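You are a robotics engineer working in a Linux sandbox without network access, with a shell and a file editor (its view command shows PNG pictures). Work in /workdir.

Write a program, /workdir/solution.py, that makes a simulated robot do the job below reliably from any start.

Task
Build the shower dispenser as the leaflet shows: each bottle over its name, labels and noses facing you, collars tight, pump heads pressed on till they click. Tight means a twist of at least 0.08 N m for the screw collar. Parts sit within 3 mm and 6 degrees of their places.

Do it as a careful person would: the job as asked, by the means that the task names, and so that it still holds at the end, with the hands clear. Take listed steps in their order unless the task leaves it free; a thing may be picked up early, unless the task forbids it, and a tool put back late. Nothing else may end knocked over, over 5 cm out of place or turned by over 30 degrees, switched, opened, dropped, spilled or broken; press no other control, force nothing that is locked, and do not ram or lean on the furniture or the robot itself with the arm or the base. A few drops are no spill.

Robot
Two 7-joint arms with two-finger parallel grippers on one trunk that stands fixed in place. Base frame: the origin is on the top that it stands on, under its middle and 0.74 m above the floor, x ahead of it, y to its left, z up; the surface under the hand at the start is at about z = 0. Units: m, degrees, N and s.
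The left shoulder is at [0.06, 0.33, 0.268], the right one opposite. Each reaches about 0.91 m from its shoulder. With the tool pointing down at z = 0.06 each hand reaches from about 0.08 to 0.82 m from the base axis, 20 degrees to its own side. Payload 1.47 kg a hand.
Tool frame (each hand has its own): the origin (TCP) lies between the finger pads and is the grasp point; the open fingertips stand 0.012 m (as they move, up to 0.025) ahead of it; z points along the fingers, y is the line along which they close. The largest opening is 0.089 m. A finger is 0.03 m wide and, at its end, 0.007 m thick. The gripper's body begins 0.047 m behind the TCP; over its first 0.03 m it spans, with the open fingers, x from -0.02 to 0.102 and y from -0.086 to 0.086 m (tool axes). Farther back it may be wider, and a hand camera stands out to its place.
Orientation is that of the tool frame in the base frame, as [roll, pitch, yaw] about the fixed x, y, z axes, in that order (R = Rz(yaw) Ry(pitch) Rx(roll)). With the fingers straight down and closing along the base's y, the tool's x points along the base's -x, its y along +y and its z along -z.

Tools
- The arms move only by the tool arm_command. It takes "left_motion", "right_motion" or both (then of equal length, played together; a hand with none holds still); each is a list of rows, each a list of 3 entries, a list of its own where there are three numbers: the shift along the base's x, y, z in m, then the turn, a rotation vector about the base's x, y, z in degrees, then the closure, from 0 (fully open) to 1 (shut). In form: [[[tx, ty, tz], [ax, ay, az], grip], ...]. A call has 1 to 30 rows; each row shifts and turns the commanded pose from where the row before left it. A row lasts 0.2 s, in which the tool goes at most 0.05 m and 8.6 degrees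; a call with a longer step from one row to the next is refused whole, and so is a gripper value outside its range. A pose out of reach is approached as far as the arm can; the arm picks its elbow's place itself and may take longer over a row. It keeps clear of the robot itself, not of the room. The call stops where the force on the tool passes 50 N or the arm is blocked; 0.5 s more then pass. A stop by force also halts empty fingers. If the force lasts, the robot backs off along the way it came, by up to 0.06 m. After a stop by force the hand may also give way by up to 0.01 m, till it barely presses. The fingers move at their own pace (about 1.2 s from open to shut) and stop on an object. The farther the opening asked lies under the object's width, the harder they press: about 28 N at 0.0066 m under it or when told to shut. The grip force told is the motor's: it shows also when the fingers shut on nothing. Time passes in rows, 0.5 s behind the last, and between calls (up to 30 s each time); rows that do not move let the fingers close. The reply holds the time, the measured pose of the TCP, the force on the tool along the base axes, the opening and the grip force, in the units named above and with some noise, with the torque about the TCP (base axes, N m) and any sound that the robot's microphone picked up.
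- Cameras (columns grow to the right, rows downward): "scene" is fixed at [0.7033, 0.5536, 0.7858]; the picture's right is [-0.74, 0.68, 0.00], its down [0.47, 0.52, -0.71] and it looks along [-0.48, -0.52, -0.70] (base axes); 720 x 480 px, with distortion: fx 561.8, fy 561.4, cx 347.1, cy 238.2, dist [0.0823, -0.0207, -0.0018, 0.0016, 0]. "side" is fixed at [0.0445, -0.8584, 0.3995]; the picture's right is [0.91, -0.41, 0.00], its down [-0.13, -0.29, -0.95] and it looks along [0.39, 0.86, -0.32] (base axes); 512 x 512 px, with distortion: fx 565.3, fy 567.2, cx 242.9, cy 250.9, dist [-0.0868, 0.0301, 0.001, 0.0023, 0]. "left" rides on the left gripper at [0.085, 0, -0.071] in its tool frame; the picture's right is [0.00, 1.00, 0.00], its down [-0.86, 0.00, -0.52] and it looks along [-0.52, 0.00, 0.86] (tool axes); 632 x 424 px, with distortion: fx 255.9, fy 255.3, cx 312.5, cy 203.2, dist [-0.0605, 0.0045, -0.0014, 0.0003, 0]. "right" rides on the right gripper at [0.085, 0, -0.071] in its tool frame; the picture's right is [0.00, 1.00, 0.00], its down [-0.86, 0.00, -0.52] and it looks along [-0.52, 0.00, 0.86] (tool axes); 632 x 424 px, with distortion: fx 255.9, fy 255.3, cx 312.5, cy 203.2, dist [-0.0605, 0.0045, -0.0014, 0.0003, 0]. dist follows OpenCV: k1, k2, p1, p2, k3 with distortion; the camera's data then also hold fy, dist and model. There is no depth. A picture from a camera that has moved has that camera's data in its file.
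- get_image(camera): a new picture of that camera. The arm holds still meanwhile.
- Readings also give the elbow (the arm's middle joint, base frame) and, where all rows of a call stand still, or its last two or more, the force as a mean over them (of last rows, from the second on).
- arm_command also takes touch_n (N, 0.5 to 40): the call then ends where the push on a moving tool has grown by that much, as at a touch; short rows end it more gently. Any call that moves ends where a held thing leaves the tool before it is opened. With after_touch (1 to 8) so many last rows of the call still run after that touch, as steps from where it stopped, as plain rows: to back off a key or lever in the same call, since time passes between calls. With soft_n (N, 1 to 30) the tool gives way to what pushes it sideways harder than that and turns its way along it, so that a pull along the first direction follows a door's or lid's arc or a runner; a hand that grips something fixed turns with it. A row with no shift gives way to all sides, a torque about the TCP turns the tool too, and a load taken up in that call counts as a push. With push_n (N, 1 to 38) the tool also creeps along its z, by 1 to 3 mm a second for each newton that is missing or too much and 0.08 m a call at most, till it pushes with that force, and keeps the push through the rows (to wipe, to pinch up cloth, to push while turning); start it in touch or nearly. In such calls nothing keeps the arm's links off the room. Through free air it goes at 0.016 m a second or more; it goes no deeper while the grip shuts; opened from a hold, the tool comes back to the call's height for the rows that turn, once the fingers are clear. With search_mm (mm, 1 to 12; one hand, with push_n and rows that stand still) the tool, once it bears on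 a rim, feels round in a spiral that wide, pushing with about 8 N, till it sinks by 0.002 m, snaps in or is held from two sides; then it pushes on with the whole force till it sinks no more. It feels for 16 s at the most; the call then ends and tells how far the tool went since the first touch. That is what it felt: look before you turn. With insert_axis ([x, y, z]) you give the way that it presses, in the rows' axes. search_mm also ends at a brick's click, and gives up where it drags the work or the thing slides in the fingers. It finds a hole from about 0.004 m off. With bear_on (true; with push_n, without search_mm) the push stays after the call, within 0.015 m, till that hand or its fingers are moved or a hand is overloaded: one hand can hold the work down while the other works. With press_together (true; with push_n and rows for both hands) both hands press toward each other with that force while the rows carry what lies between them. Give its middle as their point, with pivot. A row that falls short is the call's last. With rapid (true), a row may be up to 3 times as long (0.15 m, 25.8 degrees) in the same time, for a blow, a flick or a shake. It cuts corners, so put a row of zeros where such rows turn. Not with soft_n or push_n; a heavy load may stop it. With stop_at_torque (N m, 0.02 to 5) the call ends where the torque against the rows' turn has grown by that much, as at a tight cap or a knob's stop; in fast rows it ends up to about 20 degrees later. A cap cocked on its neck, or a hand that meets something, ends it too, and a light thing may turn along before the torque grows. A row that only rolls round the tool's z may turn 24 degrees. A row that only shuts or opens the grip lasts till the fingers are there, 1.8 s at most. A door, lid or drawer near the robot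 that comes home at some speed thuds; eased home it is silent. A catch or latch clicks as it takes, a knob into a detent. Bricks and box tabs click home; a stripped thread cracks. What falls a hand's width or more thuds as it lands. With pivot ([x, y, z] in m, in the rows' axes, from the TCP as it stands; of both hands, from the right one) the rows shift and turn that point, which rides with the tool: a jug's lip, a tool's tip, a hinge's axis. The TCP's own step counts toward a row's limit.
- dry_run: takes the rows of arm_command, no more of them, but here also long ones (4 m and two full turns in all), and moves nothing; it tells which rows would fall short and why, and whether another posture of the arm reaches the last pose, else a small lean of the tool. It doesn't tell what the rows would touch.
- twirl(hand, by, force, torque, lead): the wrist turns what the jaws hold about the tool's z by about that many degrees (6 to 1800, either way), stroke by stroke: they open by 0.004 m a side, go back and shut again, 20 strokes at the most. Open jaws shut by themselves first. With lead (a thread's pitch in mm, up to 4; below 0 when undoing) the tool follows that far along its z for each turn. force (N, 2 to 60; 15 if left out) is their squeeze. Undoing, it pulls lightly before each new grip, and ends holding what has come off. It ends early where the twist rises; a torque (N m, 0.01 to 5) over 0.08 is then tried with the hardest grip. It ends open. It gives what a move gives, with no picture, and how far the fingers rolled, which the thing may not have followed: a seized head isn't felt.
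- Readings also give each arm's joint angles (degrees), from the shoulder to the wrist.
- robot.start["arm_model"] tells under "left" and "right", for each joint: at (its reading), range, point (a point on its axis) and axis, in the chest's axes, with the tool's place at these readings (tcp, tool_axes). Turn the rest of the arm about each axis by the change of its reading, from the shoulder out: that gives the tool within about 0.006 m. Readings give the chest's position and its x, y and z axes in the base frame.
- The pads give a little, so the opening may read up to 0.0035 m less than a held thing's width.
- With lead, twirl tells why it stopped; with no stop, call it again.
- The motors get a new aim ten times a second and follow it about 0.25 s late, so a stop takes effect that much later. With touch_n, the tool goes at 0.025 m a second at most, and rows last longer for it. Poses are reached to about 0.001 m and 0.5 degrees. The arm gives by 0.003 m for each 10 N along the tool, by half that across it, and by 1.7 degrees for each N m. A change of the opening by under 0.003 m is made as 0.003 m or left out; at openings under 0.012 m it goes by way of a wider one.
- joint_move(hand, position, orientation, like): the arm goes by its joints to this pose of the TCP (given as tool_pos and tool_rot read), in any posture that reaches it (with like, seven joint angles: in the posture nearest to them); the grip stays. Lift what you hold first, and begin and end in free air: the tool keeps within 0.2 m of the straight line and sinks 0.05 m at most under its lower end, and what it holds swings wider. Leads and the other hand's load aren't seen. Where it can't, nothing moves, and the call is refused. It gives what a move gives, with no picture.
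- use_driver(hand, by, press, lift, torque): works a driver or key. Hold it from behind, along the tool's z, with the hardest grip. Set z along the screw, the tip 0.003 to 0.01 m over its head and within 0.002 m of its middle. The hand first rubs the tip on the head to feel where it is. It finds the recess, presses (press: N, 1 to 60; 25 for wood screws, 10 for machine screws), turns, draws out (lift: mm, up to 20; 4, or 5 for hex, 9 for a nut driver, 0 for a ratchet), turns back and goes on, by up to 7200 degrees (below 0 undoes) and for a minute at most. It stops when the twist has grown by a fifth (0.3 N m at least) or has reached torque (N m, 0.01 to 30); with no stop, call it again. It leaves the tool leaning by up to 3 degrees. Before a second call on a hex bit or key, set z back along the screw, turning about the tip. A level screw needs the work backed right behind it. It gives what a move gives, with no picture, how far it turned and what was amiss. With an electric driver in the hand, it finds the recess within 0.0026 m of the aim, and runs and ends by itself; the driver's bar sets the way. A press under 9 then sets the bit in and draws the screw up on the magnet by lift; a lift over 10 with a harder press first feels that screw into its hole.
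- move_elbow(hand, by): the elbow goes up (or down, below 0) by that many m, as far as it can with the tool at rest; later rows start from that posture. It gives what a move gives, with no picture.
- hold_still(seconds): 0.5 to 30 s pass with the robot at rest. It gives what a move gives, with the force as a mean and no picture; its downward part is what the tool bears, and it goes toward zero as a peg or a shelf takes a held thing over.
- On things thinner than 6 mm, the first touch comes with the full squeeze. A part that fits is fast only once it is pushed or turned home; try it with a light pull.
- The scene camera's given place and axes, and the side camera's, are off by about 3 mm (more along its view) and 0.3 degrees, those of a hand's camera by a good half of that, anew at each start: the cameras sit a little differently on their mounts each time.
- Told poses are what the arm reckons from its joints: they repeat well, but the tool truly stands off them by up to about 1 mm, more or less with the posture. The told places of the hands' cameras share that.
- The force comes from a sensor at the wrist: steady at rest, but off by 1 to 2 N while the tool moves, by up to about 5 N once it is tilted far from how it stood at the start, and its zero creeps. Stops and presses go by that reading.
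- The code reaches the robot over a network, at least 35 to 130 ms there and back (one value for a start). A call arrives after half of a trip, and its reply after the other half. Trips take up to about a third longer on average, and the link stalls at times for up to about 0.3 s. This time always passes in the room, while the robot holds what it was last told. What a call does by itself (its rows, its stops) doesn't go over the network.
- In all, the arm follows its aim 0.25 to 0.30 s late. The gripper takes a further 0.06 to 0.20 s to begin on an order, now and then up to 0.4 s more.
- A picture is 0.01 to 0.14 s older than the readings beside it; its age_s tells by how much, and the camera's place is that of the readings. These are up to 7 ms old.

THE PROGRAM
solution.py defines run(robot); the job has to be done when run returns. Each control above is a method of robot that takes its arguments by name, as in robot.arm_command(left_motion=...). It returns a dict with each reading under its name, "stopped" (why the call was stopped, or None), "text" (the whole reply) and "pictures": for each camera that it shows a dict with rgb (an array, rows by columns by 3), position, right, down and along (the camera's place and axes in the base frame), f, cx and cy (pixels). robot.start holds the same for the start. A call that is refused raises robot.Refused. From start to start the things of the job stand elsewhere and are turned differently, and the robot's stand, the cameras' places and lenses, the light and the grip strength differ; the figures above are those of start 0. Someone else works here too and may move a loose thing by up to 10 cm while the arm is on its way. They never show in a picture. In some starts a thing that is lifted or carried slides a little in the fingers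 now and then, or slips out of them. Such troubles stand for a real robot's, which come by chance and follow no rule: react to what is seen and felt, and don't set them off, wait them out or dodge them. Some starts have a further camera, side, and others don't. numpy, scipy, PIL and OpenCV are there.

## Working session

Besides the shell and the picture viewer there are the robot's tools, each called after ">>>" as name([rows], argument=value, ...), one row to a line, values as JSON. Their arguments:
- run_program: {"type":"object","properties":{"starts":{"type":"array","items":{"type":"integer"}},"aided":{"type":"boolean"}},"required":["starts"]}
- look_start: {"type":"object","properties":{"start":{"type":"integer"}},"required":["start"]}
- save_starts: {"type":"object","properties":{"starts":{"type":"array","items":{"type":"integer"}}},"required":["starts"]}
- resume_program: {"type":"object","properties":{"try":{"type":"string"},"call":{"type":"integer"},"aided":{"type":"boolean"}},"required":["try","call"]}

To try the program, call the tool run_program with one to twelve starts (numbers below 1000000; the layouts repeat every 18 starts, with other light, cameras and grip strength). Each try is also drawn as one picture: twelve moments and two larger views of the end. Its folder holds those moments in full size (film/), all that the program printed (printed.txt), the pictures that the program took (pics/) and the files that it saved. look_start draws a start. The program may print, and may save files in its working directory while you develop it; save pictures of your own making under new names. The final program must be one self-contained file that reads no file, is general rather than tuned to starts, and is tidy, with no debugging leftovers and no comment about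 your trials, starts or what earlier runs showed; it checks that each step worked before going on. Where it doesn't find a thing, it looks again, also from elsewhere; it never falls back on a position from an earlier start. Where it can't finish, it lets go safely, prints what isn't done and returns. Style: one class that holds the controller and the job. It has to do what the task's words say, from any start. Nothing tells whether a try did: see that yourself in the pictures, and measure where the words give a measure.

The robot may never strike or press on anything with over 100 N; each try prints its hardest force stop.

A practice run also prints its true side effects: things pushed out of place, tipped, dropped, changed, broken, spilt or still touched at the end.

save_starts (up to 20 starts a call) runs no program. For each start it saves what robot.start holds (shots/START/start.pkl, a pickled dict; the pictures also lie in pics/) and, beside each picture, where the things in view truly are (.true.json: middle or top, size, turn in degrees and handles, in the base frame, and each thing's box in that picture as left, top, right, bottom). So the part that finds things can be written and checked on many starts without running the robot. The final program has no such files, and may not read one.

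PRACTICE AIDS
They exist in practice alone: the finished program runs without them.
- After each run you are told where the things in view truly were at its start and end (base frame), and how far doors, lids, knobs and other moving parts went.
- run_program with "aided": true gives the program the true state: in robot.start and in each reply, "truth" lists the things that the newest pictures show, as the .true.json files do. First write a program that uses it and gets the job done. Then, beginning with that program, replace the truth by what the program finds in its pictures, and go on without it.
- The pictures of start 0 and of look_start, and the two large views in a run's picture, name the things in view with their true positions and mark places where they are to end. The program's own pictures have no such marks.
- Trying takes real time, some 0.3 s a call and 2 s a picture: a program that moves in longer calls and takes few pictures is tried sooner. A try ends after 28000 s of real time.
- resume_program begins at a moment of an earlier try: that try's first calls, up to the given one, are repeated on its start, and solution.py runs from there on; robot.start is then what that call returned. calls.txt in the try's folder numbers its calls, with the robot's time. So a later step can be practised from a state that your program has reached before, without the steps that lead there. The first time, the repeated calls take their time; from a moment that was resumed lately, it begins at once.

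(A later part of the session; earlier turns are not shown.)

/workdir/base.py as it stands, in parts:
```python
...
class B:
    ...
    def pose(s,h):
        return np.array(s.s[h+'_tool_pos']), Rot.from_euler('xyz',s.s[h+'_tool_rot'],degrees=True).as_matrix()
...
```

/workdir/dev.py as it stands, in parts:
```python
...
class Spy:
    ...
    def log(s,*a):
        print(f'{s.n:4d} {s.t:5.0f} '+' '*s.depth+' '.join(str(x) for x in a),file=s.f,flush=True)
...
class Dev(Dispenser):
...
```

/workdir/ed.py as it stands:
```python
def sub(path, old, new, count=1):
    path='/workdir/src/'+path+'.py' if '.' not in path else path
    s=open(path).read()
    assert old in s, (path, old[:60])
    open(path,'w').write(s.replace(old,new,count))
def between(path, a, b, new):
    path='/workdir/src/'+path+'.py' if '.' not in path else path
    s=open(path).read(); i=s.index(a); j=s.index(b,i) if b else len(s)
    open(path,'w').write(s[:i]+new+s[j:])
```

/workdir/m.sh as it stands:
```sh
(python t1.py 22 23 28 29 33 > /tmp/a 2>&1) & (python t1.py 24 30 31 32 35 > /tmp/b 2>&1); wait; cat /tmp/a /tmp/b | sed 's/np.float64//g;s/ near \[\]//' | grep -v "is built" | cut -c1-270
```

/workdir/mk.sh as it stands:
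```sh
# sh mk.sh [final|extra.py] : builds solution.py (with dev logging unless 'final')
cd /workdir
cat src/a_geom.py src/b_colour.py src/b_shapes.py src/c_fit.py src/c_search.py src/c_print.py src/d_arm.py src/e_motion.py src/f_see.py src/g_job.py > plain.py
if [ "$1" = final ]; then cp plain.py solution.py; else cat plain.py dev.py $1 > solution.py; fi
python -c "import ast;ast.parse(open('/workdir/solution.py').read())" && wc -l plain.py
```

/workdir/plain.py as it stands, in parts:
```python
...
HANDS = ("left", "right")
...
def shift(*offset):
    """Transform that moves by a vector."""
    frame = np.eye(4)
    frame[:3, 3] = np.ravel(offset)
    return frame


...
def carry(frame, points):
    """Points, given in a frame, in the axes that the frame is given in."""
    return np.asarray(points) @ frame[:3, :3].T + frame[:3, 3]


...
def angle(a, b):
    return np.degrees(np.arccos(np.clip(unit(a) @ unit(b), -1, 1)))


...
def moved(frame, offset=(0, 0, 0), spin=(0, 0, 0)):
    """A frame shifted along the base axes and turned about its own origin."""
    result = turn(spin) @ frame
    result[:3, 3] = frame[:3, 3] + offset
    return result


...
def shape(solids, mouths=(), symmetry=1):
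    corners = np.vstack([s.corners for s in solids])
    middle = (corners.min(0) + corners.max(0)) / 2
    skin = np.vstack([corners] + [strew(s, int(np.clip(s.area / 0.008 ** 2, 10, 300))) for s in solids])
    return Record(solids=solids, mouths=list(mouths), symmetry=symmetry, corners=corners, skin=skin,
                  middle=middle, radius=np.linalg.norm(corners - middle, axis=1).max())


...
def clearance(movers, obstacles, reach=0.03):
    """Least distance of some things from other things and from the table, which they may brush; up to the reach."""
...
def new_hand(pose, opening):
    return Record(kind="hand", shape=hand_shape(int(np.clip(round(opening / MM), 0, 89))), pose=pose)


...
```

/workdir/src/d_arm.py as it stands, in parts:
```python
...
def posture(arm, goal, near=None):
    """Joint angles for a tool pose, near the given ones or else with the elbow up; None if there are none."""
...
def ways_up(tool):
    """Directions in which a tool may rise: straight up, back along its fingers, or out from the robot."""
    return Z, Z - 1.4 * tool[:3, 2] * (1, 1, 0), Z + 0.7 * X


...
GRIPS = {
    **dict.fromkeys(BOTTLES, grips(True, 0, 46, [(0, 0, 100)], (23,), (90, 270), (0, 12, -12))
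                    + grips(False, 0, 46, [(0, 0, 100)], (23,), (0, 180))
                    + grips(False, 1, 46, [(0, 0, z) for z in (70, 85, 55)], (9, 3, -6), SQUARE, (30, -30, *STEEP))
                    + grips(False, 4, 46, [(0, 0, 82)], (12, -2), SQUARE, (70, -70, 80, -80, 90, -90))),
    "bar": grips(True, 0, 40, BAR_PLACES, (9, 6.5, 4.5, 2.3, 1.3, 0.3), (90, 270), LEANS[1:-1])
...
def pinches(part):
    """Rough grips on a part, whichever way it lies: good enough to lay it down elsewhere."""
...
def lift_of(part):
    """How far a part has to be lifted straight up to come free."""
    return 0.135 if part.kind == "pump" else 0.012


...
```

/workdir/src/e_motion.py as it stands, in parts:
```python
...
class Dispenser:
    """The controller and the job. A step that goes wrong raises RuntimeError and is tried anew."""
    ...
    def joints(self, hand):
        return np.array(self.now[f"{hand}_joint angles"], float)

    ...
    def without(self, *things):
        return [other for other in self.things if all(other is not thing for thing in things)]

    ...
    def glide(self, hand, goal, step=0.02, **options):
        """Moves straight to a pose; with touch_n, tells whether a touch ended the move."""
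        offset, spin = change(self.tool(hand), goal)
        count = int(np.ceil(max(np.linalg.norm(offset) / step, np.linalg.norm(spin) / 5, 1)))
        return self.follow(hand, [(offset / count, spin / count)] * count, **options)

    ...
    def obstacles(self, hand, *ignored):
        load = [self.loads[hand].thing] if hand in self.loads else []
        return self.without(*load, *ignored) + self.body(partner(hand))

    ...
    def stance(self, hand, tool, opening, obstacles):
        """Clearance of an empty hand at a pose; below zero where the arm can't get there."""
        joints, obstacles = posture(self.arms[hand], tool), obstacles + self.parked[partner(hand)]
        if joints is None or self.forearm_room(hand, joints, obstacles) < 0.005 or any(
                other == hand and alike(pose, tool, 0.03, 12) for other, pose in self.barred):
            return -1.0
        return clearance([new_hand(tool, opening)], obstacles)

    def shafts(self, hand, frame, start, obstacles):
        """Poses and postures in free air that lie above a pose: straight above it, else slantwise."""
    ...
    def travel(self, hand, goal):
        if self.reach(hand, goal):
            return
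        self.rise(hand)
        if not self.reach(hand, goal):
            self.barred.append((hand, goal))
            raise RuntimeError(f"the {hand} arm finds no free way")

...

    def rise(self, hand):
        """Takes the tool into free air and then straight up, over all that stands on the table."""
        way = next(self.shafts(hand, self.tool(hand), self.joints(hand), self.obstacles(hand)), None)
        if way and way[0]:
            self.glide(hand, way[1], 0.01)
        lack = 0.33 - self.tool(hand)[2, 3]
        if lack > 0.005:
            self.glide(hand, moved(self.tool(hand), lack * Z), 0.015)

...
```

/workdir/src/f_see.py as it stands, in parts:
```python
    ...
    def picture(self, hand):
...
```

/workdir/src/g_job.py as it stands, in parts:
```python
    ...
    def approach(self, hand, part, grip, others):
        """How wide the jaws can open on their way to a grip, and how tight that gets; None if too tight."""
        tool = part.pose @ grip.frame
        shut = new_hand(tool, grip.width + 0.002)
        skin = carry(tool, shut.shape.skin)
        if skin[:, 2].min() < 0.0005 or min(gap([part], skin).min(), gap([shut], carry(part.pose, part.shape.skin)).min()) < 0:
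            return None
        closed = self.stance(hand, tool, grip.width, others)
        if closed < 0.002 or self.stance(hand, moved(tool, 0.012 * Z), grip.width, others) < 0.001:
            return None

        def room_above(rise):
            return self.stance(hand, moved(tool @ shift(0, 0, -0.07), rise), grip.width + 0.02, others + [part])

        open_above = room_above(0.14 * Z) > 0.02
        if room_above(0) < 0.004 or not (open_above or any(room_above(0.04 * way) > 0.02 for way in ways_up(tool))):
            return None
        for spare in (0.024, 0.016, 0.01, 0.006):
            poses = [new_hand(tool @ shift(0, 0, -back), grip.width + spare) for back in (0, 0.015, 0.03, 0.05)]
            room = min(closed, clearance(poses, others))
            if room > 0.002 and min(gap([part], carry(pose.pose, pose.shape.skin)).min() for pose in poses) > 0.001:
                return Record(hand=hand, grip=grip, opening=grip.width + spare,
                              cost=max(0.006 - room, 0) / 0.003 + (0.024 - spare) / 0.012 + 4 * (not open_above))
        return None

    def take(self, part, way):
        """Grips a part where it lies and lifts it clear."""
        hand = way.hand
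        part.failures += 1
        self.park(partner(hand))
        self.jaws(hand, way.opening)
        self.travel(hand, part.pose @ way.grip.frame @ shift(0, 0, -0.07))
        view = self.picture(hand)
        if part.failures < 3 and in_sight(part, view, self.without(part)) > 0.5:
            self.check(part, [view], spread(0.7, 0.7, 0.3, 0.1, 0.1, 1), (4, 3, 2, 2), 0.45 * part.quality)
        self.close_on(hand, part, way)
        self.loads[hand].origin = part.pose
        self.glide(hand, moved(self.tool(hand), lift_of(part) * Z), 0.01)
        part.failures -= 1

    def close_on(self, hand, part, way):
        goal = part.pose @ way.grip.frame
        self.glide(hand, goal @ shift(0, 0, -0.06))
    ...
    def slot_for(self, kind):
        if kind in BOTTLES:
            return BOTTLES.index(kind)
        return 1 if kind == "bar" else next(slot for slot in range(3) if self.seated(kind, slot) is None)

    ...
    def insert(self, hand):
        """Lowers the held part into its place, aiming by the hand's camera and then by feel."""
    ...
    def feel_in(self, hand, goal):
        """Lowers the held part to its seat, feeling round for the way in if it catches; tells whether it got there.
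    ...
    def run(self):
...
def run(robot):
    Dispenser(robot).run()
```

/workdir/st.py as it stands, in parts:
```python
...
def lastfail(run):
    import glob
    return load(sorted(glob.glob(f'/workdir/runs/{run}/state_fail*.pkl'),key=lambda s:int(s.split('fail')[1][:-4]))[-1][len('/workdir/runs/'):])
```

View /tmp/plan.png

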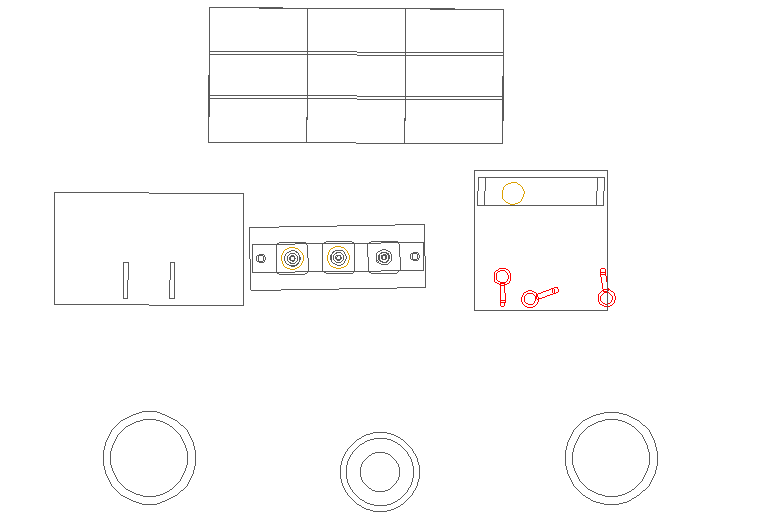

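```bash
cd /workdir && sed -n 1,195p src/b_shapes.py
```

```text
def bottle_shape(colour):
    body = solid(colour, ring(0, 21, 21, 5), ring(3, 23, 23, 7), ring(96, 23, 23, 7), ring(102, 20, 20, 8),
                 ring(107, 13))
    return shape([body, prism(colour, 106, 135, 10.8)], [mouth(ring(135, 8.5))], symmetry=4)


@functools.cache
def hand_shape(opening):
    """Gripper and wrist in the tool frame, at an opening in whole millimetres."""
    half, tip = opening / 2, fingertip(opening * MM) / MM
    pieces = []
    for side in (1, -1):
        pieces += [
            solid("black", ring(tip, 15, 3.5, y=side * (half + 3.5)), ring(tip - 10, 15, 3.5, y=side * (half + 3.5)),
                  ring(tip - 24, 15, 7.5, y=side * (half + 7.5)), ring(tip - 37, 15, 7.5, y=side * (half + 7.5))),
            solid("black", ring(tip - 37, 15, 8, y=side * (half + 9)), ring(tip - 61, 15, 16, y=side * (half + 20)),
                  ring(tip - 76, 8, 26, y=side * (half + 24)))]
    pieces += [solid("white", ring(-46, 21, 40), ring(-59, 27, 54), ring(-90, 33, 55), ring(-150, 40, 55, 30)),
               prism("white", -125, -79, 18, 21, x=-44), prism("black", -106, -60, 22, 18, x=93),
               solid("black", ring(-128, 12, 12, x=42), ring(-85, 12, 12, x=80)),
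               prism("white", -188, -150, 41, 58, 38), prism("white", -300, -185, 46)]
    return shape(pieces)


def fingertip(opening):
    """How far the fingertips stand ahead of the TCP."""
    return np.sqrt(0.055 ** 2 - (opening / 2 - 0.009) ** 2) - 0.030


BOTTLES = ("green", "cream", "brown")
POCKETS = np.array([-66, 0, 66])
SHAPES = {
    "holder": shape([prism("slate", 0, 35, 125, 45, 1)]
                    + [prism("steel", z0, z1, r, x=x) for x in (-110, 110) for z0, z1, r in ((35, 121, 6), (121, 135, 4))],
                    [mouth(ring(35, 24, 24, x=x)) for x in POCKETS], symmetry=2),
    **{colour: bottle_shape(colour) for colour in BOTTLES},
    "bar": shape([prism("wood", 0, 8, 122, 20)], [mouth(ring(8, 12.2, x=x)) for x in POCKETS]
                 + [mouth(ring(8, 4.8, x=x)) for x in (-110, 110)], symmetry=2),
    "pump": shape([prism("black", 2, 14, 7), prism("black", 14, 32.7, 3.75), prism("white", 0, 2, 11),
                   prism("white", -30, 0, 7.5), prism("white", -118, -30, 2.5)], symmetry=0),
    "collar": shape([solid("gold", ring(0, 15.7), ring(21.5, 15.7), ring(23, 14.5))],
                    [mouth(ring(23, 7.5)), mouth(ring(0, 12), -Z)], symmetry=0),
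    "head": shape([solid("black", ring(13.4, 12), ring(20.8, 12), ring(22, 10.8)), prism("black", 0, 13.4, 8.3),
                   solid("black", hoop(-10, 17.1, 3.4, 90), hoop(-35.4, 16.3, 3.6, 115)),
                   solid("black", hoop(-35.4, 16.3, 3.6, 115), hoop(-40, 10.6, 3.4, 141))], [mouth(ring(0, 4.2), -Z)]),
    "bottle board": shape([prism("board", 0, 8, 135, 80)]
                          + [prism("wood", 8, 16, 3, 26, x=x, y=-45) for x in (-33, 33)]),
    "pump board": shape([prism("board", 0, 8, 95, 100), prism("wood", 120, 130, 90, 20, y=70)]
                        + [prism("wood", 8, 120, 5, 20, x=x, y=70) for x in (-85, 85)]),
    "leaflet": shape([solid("white", *(ring(z, 70, 2, x=x, y=0.715 * z - 95.5) for z in heights))
                      for x in (0, -140, 140) for heights in ((90, 178), (2, 90), (178, 265))]
                     + [prism("white", 0, 3, 210, 96)]),
    "column": shape([prism("white", 0, 15, 66), prism("white", 15, 200, 55), prism("white", 200, 350, 66)]),
    "berth": shape([prism("white", 0, 350, 115)]),
    "limb": shape([prism("white", -60, 340, 60)]),
    "mast": shape([prism("white", 0, 45, 48), prism("black", 45, 130, 56), prism("black", 130, 800, 28)]),
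}
FLAT = ("holder", "bottle board", "pump board", "leaflet")
DARK_IN_PLACES = ("black", "slate", "steel", "wood", "gold", "white") + BOTTLES
LOOK_ALIKE = {"black": DARK_IN_PLACES, "dark": DARK_IN_PLACES, "slate": ("black",), "cream": ("white", "wood"), "white": ("cream",)}
CHANCE = np.random.default_rng(1)
LOW, ANY = (0.02,), (0.015, 0.03, 0.05, 0.075, 0.11)
SIGNS = {
    "leaflet": [("white", 0.15, (0.03, 0.08), 4)], "holder": [("slate", 0.09, LOW, 2)],
    "pump board": [("board", 0.14, LOW, 6)], "bottle board": [("board", 0.1, LOW, 6)],
    "bar": [("dark", 0.024, (0.01, 0.022), 8)], "green": [("green", 0.046, ANY, 2)], "brown": [("brown", 0.046, ANY, 4)],
    "cream": [("cream", 0.046, ANY, 6), ("dark", 0.017, (0.138,), 3)], "pump": [("black", 0.014, ANY, 6)],
    "collar": [("gold", 0.032, ANY, 7)], "head": [("black", 0.024, ANY, 7)],
}
TABLE = ((0.06, 0.76), (-0.62, 0.62))


def project(view, points):
    """Pixel places of points in a view."""
    local = carry(view.inward, points)
    flat = local[..., :2] / np.maximum(local[..., 2:], 1e-3)
    x, y = flat[..., 0], flat[..., 1]
    square = np.minimum(x * x + y * y, 3.0)
    k1, k2, p1, p2, k3 = view.dist
    gain = 1 + square * (k1 + square * (k2 + square * k3)) + 2 * (p1 * y + p2 * x)
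    return (flat * gain[..., None] + square[..., None] * np.array([p2, p1])) * view.focal + view.centre


def in_picture(view, pixels, border=2):
    return ((pixels > border) & (pixels < np.array(view.image.shape[1::-1]) - 1 - border)).all(-1)


def sample(image, pixels):
    """Image values at a table of pixel places."""
    return cv2.remap(image, pixels.astype(np.float32), None, cv2.INTER_LINEAR,
                     borderMode=cv2.BORDER_REPLICATE).astype(np.float32)


def pierce(piece, origin, rays):
    """At which multiple of each ray it enters a solid; infinite where it misses."""
    depth = np.full(len(rays), np.inf)
    toward = piece.middle - origin
    along = unit(rays) @ toward
    close = (toward @ toward - along ** 2 < piece.radius ** 2) & (along > -piece.radius)
    if close.any():
        slope = rays[close] @ piece.planes[:, :3].T + 1e-15
        cross = -(piece.planes[:, :3] @ origin + piece.planes[:, 3]) / slope
        enter, leave = np.where(slope < 0, cross, 0).max(1), np.where(slope > 0, cross, np.inf).min(1)
        depth[close] = np.where((enter < leave) & (enter > 0), enter, np.inf)
    return depth


def blocked(eye, points, things):
    """Which points some things hide from an eye."""
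    hidden = np.zeros(len(points), bool)
    for thing in things:
        frame = inverse(thing.pose)
        for piece in thing.shape.solids:
            hidden |= pierce(piece, carry(frame, eye), (points - eye) @ frame[:3, :3].T) < 0.99
    return hidden


def in_sight(thing, view, others):
    """Which share of a thing a view can show."""
    skin = carry(thing.pose, thing.shape.skin)
    return np.mean(in_picture(view, project(view, skin)) & ~blocked(view.camera[:3, 3], skin, others + view.arms))


def gap(things, points, reach=0.03):
    """Distance of each point from the nearest thing, up to the reach; below zero inside."""
    distance = np.full(len(points), reach)
    for thing in things:
        local = carry(inverse(thing.pose), points)
        near = np.flatnonzero(np.linalg.norm(local - thing.shape.middle, axis=1) < thing.shape.radius + reach)
        for piece in thing.shape.solids if len(near) else ():
            close = near[np.linalg.norm(local[near] - piece.middle, axis=1) < piece.radius + reach]
            outside = (local[close] @ piece.planes[:, :3].T + piece.planes[:, 3]).max(1, initial=-1)
            distance[close] = np.minimum(distance[close], outside)
    return distance


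def clearance(movers, obstacles, reach=0.03):
    """Least distance of some things from other things and from the table, which they may brush; up to the reach."""
    least = reach
    for mover in movers:
        skin = carry(mover.pose, mover.shape.skin)
        least = min(least, skin[:, 2].min() + 0.0015)
        for other in obstacles:
            if np.linalg.norm(middle_of(other) - middle_of(mover)) < other.shape.radius + mover.shape.radius + least:
                ahead = gap([other], skin, reach).min()
                least = min(least, ahead)
                if ahead < reach:
                    least = min(least, gap([mover], carry(other.pose, other.shape.skin), reach).min())
            if least < -0.004:
                return least
    return least


def middle_of(thing):
    return carry(thing.pose, thing.shape.middle)


def outline(thing, view, others):
    """Points on a thing's visible outline: place, outward direction in the picture, colour inside."""
    to_camera = view.inward @ thing.pose
    eye = inverse(to_camera)[:3, 3]
    pieces = thing.shape.solids + [m for m in thing.shape.mouths if unit(eye - m.middle) @ m.facing > 0.25]
    points, normals, owners = [], [], []
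    for index, piece in enumerate(pieces):
        local = carry(to_camera, piece.corners)
        if local[:, 2].min() < 0.01:
            continue
        flat = local[:, :2] / local[:, 2:] * view.focal
        order = cv2.convexHull(flat.astype(np.float32), returnPoints=False).ravel()
        order = np.r_[order, order[0]]
        sides = np.diff(flat[order], axis=0)
        run = np.r_[0, np.cumsum(np.linalg.norm(sides, axis=1))]
        count = int(np.clip(run[-1] / 3, 6, 110))
        at = np.interp((np.arange(count) + 0.5) / count * run[-1], run, np.arange(len(run)))
        side = at.astype(int)
        first, second = piece.corners[order[side]], piece.corners[order[side + 1]]
        points.append(first + (second - first) * (at - side)[:, None])
        normals.append(unit(sides[side][:, ::-1] * [1, -1]))
        owners.append(np.full(count, index))
    if not points:
        return np.zeros((0, 3)), np.zeros((0, 2)), np.zeros(0, str)
    points, normals, owners = carry(thing.pose, np.vstack(points)), np.vstack(normals), np.concatenate(owners)
    colours = np.array([piece.colour for piece in pieces])[owners]
    local = carry(view.inward, points)
    beside = local + 1.5 * np.c_[normals / view.focal, np.zeros(len(local))] * local[:, 2:]
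    keep = in_picture(view, project(view, points), 5)
    for other in [thing] + others:
        frame = inverse(view.inward @ other.pose)
        for index, piece in enumerate(other.shape.solids):
            depth = pierce(piece, frame[:3, 3], beside @ frame[:3, :3].T)
            hidden = (depth < 0.985) | (np.isfinite(depth) & (colours == piece.colour))
            keep &= ~hidden | ((owners == index) & (other is thing))
    return points[keep], normals[keep], colours[keep]
```

```bash
cd /workdir && cat > /tmp/q4.py <<'EOF'
import sys; sys.path.insert(0,'/workdir')
from st import *
m=lastfail('018_start86')
part=[t for t in m.things if t.kind=='collar' and t.slot is None][0]; part.failures=0
others=m.without(part)
for hand in HANDS:
    for grip in GRIPS[part.kind]+pinches(part):
        tool=part.pose@grip.frame
        if angle(tool[:3,2],-Z)>=70: continue
        shut=new_hand(tool,grip.width+.002); skin=carry(tool,shut.shape.skin)
        if skin[:,2].min()<.0005 or clearance([shut],others)<.002: continue
        if posture(m.arms[hand],tool) is None: print(hand,'ik',tool[:3,2]*10); continue
        ra=lambda rise: round(1e3*m.stance(hand, moved(tool @ shift(0, 0, -0.07), rise), grip.width + 0.02, others + [part]),1)
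        print(hand,'z',tool[:3,2]*10,'x',tool[:3,0]*10,'closed',round(1e3*m.stance(hand,tool,grip.width,others),1),'up12',round(1e3*m.stance(hand,moved(tool,.012*Z),grip.width,others),1),'back',ra(0),ra(.14*Z),[ra(.04*w) for w in ways_up(tool)],
              [round(1e3*clearance([new_hand(tool @ shift(0, 0, -b), grip.width + .006)],others),1) for b in (0,.015,.03,.05)])
EOF
timeout 500 python /tmp/q4.py
```

```text
left ik [-6.4  2.1 -7.4]
left ik [-6.4  2.1 -7.4]
left z [ 8.2 -0.4 -5.7] x [ 5.7 -0.3  8.2] closed 2.2 up12 5.8 back 7.2 15.5 [np.float64(7.2), np.float64(-1.3), np.float64(2.3)] [np.float64(2.2), np.float64(5.1), np.float64(9.8), np.float64(12.7)]
left z [ 8.   1.7 -5.7] x [5.6 1.2 8.2] closed 2.6 up12 2.6 back -1000.0 -1000.0 [-1000.0, -1000.0, np.float64(-27.6)] [np.float64(3.9), np.float64(9.8), np.float64(15.6), np.float64(9.8)]
left z [ 6.5  1.4 -7.4] x [7.3 1.5 6.7] closed 3.7 up12 5.2 back -2.8 30.0 [np.float64(-2.8), np.float64(-29.0), np.float64(-4.7)] [np.float64(3.7), np.float64(9.5), np.float64(12.7), np.float64(17.6)]
left z [ 6.3  1.4 -7.7] x [7.5 1.7 6.4] closed 2.8 up12 -1.7 back 12.8 30.0 [np.float64(1.0), np.float64(-15.9), np.float64(-4.5)] [np.float64(2.1), np.float64(4.0), np.float64(10.0), np.float64(13.9)]
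left z [ 7.7  1.7 -6.2] x [6.  1.3 7.9] closed 3.2 up12 9.8 back -36.5 -5.1 [np.float64(-36.5), -1000.0, np.float64(-4.6)] [np.float64(3.2), np.float64(10.1), np.float64(14.1), np.float64(18.7)]
left z [ 8.7  1.9 -4.5] x [4.4 1.  8.9] closed -8.9 up12 -8.9 back -1000.0 -1000.0 [-1000.0, -1000.0, -1000.0] [np.float64(2.5), np.float64(2.5), np.float64(2.5), np.float64(7.3)]
left z [ 8.7  1.9 -4.5] x [4.4 1.  8.9] closed -11.4 up12 -11.4 back -1000.0 -1000.0 [-1000.0, -1000.0, -1000.0] [np.float64(2.5), np.float64(2.5), np.float64(2.5), np.float64(4.9)]
left z [ 6.6  4.2 -6.2] x [5.2 3.3 7.9] closed 2.7 up12 0.5 back -1000.0 -1000.0 [-1000.0, -1000.0, np.float64(-4.9)] [np.float64(2.7), np.float64(5.5), np.float64(8.6), np.float64(14.3)]
left z [ 7.5  4.8 -4.5] x [3.8 2.4 8.9] closed -5.8 up12 -5.8 back -1000.0 -1000.0 [-1000.0, -1000.0, -1000.0] [np.float64(3.5), np.float64(7.4), np.float64(7.8), np.float64(9.1)]
left ik [-7.   3.6 -6.2]
right z [-6.4  2.1 -7.4] x [-7.1  2.3  6.7] closed 2.8 up12 -2.1 back 9.9 30.0 [np.float64(1.2), np.float64(12.8), np.float64(10.0)] [np.float64(2.8), np.float64(4.3), np.float64(10.9), np.float64(11.2)]
right z [-6.4  2.1 -7.4] x [ 7.1 -2.3 -6.7] closed 2.8 up12 -2.1 back 9.9 30.0 [np.float64(1.2), np.float64(12.7), np.float64(10.2)] [np.float64(2.8), np.float64(5.1), np.float64(10.9), np.float64(11.4)]
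right ik [ 8.2 -0.4 -5.7]
right z [ 8.   1.7 -5.7] x [5.6 1.2 8.2] closed 3.6 up12 11.6 back -1000.0 -1000.0 [-1000.0, -1000.0, -1000.0] [np.float64(3.9), np.float64(9.8), np.float64(15.6), np.float64(9.8)]
right z [ 6.5  1.4 -7.4] x [7.3 1.5 6.7] closed 3.7 up12 5.2 back -1000.0 30.0 [-1000.0, -1000.0, -1000.0] [np.float64(3.7), np.float64(9.5), np.float64(12.7), np.float64(17.6)]
right z [ 6.3  1.4 -7.7] x [7.5 1.7 6.4] closed 2.8 up12 -1.7 back -1000.0 30.0 [-1000.0, -1000.0, np.float64(-4.5)] [np.float64(2.1), np.float64(4.0), np.float64(10.0), np.float64(13.9)]
right z [ 7.7  1.7 -6.2] x [6.  1.3 7.9] closed 3.2 up12 9.8 back -1000.0 -1000.0 [-1000.0, -1000.0, -1000.0] [np.float64(3.2), np.float64(10.1), np.float64(14.1), np.float64(18.7)]
right ik [ 8.7  1.9 -4.5]
right ik [ 8.7  1.9 -4.5]
right z [ 6.6  4.2 -6.2] x [5.2 3.3 7.9] closed 2.7 up12 0.5 back -1000.0 -1000.0 [-1000.0, -1000.0, -1000.0] [np.float64(2.7), np.float64(5.5), np.float64(8.6), np.float64(14.3)]
right ik [ 7.5  4.8 -4.5]
right z [-7.   3.6 -6.2] x [-5.5  2.8  7.9] closed 2.7 up12 0.8 back 8.0 30.0 [np.float64(-2.0), np.float64(12.9), np.float64(8.6)] [np.float64(2.7), np.float64(9.1), np.float64(10.2), np.float64(12.0)]
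```

```bash
cd /workdir && cat > /tmp/e7.py <<'EOF'
import sys; sys.path.insert(0,'/workdir')
from ed import *
sub('g_job','''        open_above = room_above(0.14 * Z) > 0.02
        if room_above(0) < 0.004 or not (open_above or any(room_above(0.04 * way) > 0.02 for way in ways_up(tool))):
            return None
''','''        def leads_out(way):
            rooms = (room_above(rise * way) for rise in np.arange(0.04, 0.3, 0.04))
            return any(room > 0.02 for room in itertools.takewhile(lambda room: room > 0.002, rooms))

        open_above = leads_out(Z)
        if room_above(0) < 0.004 or not (open_above or any(map(leads_out, ways_up(tool)))):
            return None
''')
sub('g_job','''        self.travel(hand, part.pose @ way.grip.frame @ shift(0, 0, -0.07))
        view = self.picture(hand)
''','''        before = part.pose @ way.grip.frame @ shift(0, 0, -0.07)
        self.travel(hand, before)
        view = self.picture(hand)
''')
sub('g_job','''        self.glide(hand, moved(self.tool(hand), lift_of(part) * Z), 0.01)
        part.failures -= 1
''','''        self.glide(hand, moved(self.tool(hand), lift_of(part) * Z), 0.01)
        if part.kind != "pump" and not self.way_up(hand):
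            self.glide(hand, before, 0.005)
        part.failures -= 1
''')
sub('e_motion','''    def rise(self, hand):
        """Takes the tool into free air and then straight up, over all that stands on the table."""
        way = next(self.shafts(hand, self.tool(hand), self.joints(hand), self.obstacles(hand)), None)
''','''    def way_up(self, hand):
        return next(self.shafts(hand, self.tool(hand), self.joints(hand), self.obstacles(hand)), None)

    def rise(self, hand):
        """Takes the tool into free air and then straight up, over all that stands on the table."""
        way = self.way_up(hand)
''')
EOF
python /tmp/e7.py && sh mk.sh && cat > /tmp/q5.py <<'EOF'
import sys; sys.path.insert(0,'/workdir')
from st import *
import core; core.in_sight=lambda *a:1
m=lastfail('018_start86'); 
for t in m.things: t.failures=0
t0=time.time()
try: m.run()
except SystemError as e: print(e)
print(m.say,time.time()-t0)
EOF
timeout 550 python /tmp/q5.py
```

```text
1911 plain.py
The dispenser is built.
 coL13*[14s]s coL0 heR1 heR1 heR1 21.810789108276367
```

```bash
cd /workdir && cat > x3.py <<'EOF'
def _feel(s,hand,goal):
    if s.loads[hand].thing.kind=='collar' and os.getcwd().rstrip('/').split('start')[-1].split('/')[0] in ('91','92'):
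        d=(X,Y,-X)[s.slot_for('collar')]*0.003; s.robot.log('OFFSET',d*1e3); s.glide(hand,moved(s.tool(hand),d)); goal=moved(goal,d)
    return Dispenser.feel_in(s,hand,goal)
Dev.feel_in=_feel
print(os.getcwd())
EOF
sh mk.sh x3.py; timeout 560 sh m.sh | grep -v '^  '
```

```text
1911 plain.py
22  Hr3/3 grL0 brL0 crL7*s crL0 baL2 puR1 puR0 puR0 coR5[6s] coR3[3s] coR1 heR1 heR1 heR7*[4s] bad 24 sim 1435 cpu 76
23  ? ? Hr18/18 ? ? grL0 crL0 brL0 baL3 puR1 puR0 puR0 coR3 coR2 coR4 heR1 heR1 heR16*P heR6* bad 0 sim 1514 cpu 132
28  Hr7/7 crL0 grNONE[3s] brL11*s brL0 grL9*s grL0 baL1 puR0 puR0 puR1 coR2 coR2 coR7*[5s]s coR0 heR2 heR1 heR1 bad 0 sim 1545 cpu 76
29  Hl5/5 brL2 crL1 grL10*s grL0 baL3 puR0 puR0 puR0 coR3[3s] coR3 coR4 heR1 heR2 heR2 bad 0 sim 1417 cpu 60
33  ? heR16*[7s]P Hl6/6 brL0 grL0 crL0 baL3 puR1 puR1 puR0 coR3 coR2 coR3 heR1 heR2 heR0 bad 0 sim 1398 cpu 78
24  ? Hr14/14 ? grL0 crL0 brL9*s brL0 baL1 puR1 puR0 puR0 coR2 coR2 coR4 heR1 heR1 heR17*P heR6* bad 0 sim 1541 cpu 73
30  Hr25/25 brL0 grL0 crL0 baL1 puR1 puR1 puR1 coR1 coR2 coR3 heR3 heR3 heR5* bad 0 sim 1405 cpu 89
31  Hl16/16 grL0 crL0 brL0 baL1 puR1 puR0 puR0 coR3 coR2 coR1 heR2 heR1 heR6* bad 0 sim 1393 cpu 57
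32  ? Hr19/19 ? crL0 grL6*s grL0 brL8*s brR0 baL1 puR0 puR0 puR0 coR4[4s] coR2 coR3 heR1 heR1 heR1 bad 0 sim 1527 cpu 102
35  Hr8/8 crL0 brL0 grL0 baL1 puR1 puR0 puR1 coR2 coR2 coR2 heR1 heR1 heR5* bad 0 sim 1397 cpu 71
```

```bash
cd /workdir && cat > x3.py <<'EOF'
def _feel(s,hand,goal):
    c=os.getcwd()
    on=c.rstrip('/').split('start')[-1].split('/')[0] in ('91','92') if 'start' in c else round(s.robot.start['left_tool_pos'][0]*1e4)%5==0
    if s.loads[hand].thing.kind=='collar' and on:
        d=(X,Y,-X)[s.slot_for('collar')]*0.003; s.robot.log('OFFSET',d*1e3); s.glide(hand,moved(s.tool(hand),d)); goal=moved(goal,d)
    return Dispenser.feel_in(s,hand,goal)
Dev.feel_in=_feel
EOF
sh mk.sh x3.py
```

```text
1911 plain.py
```

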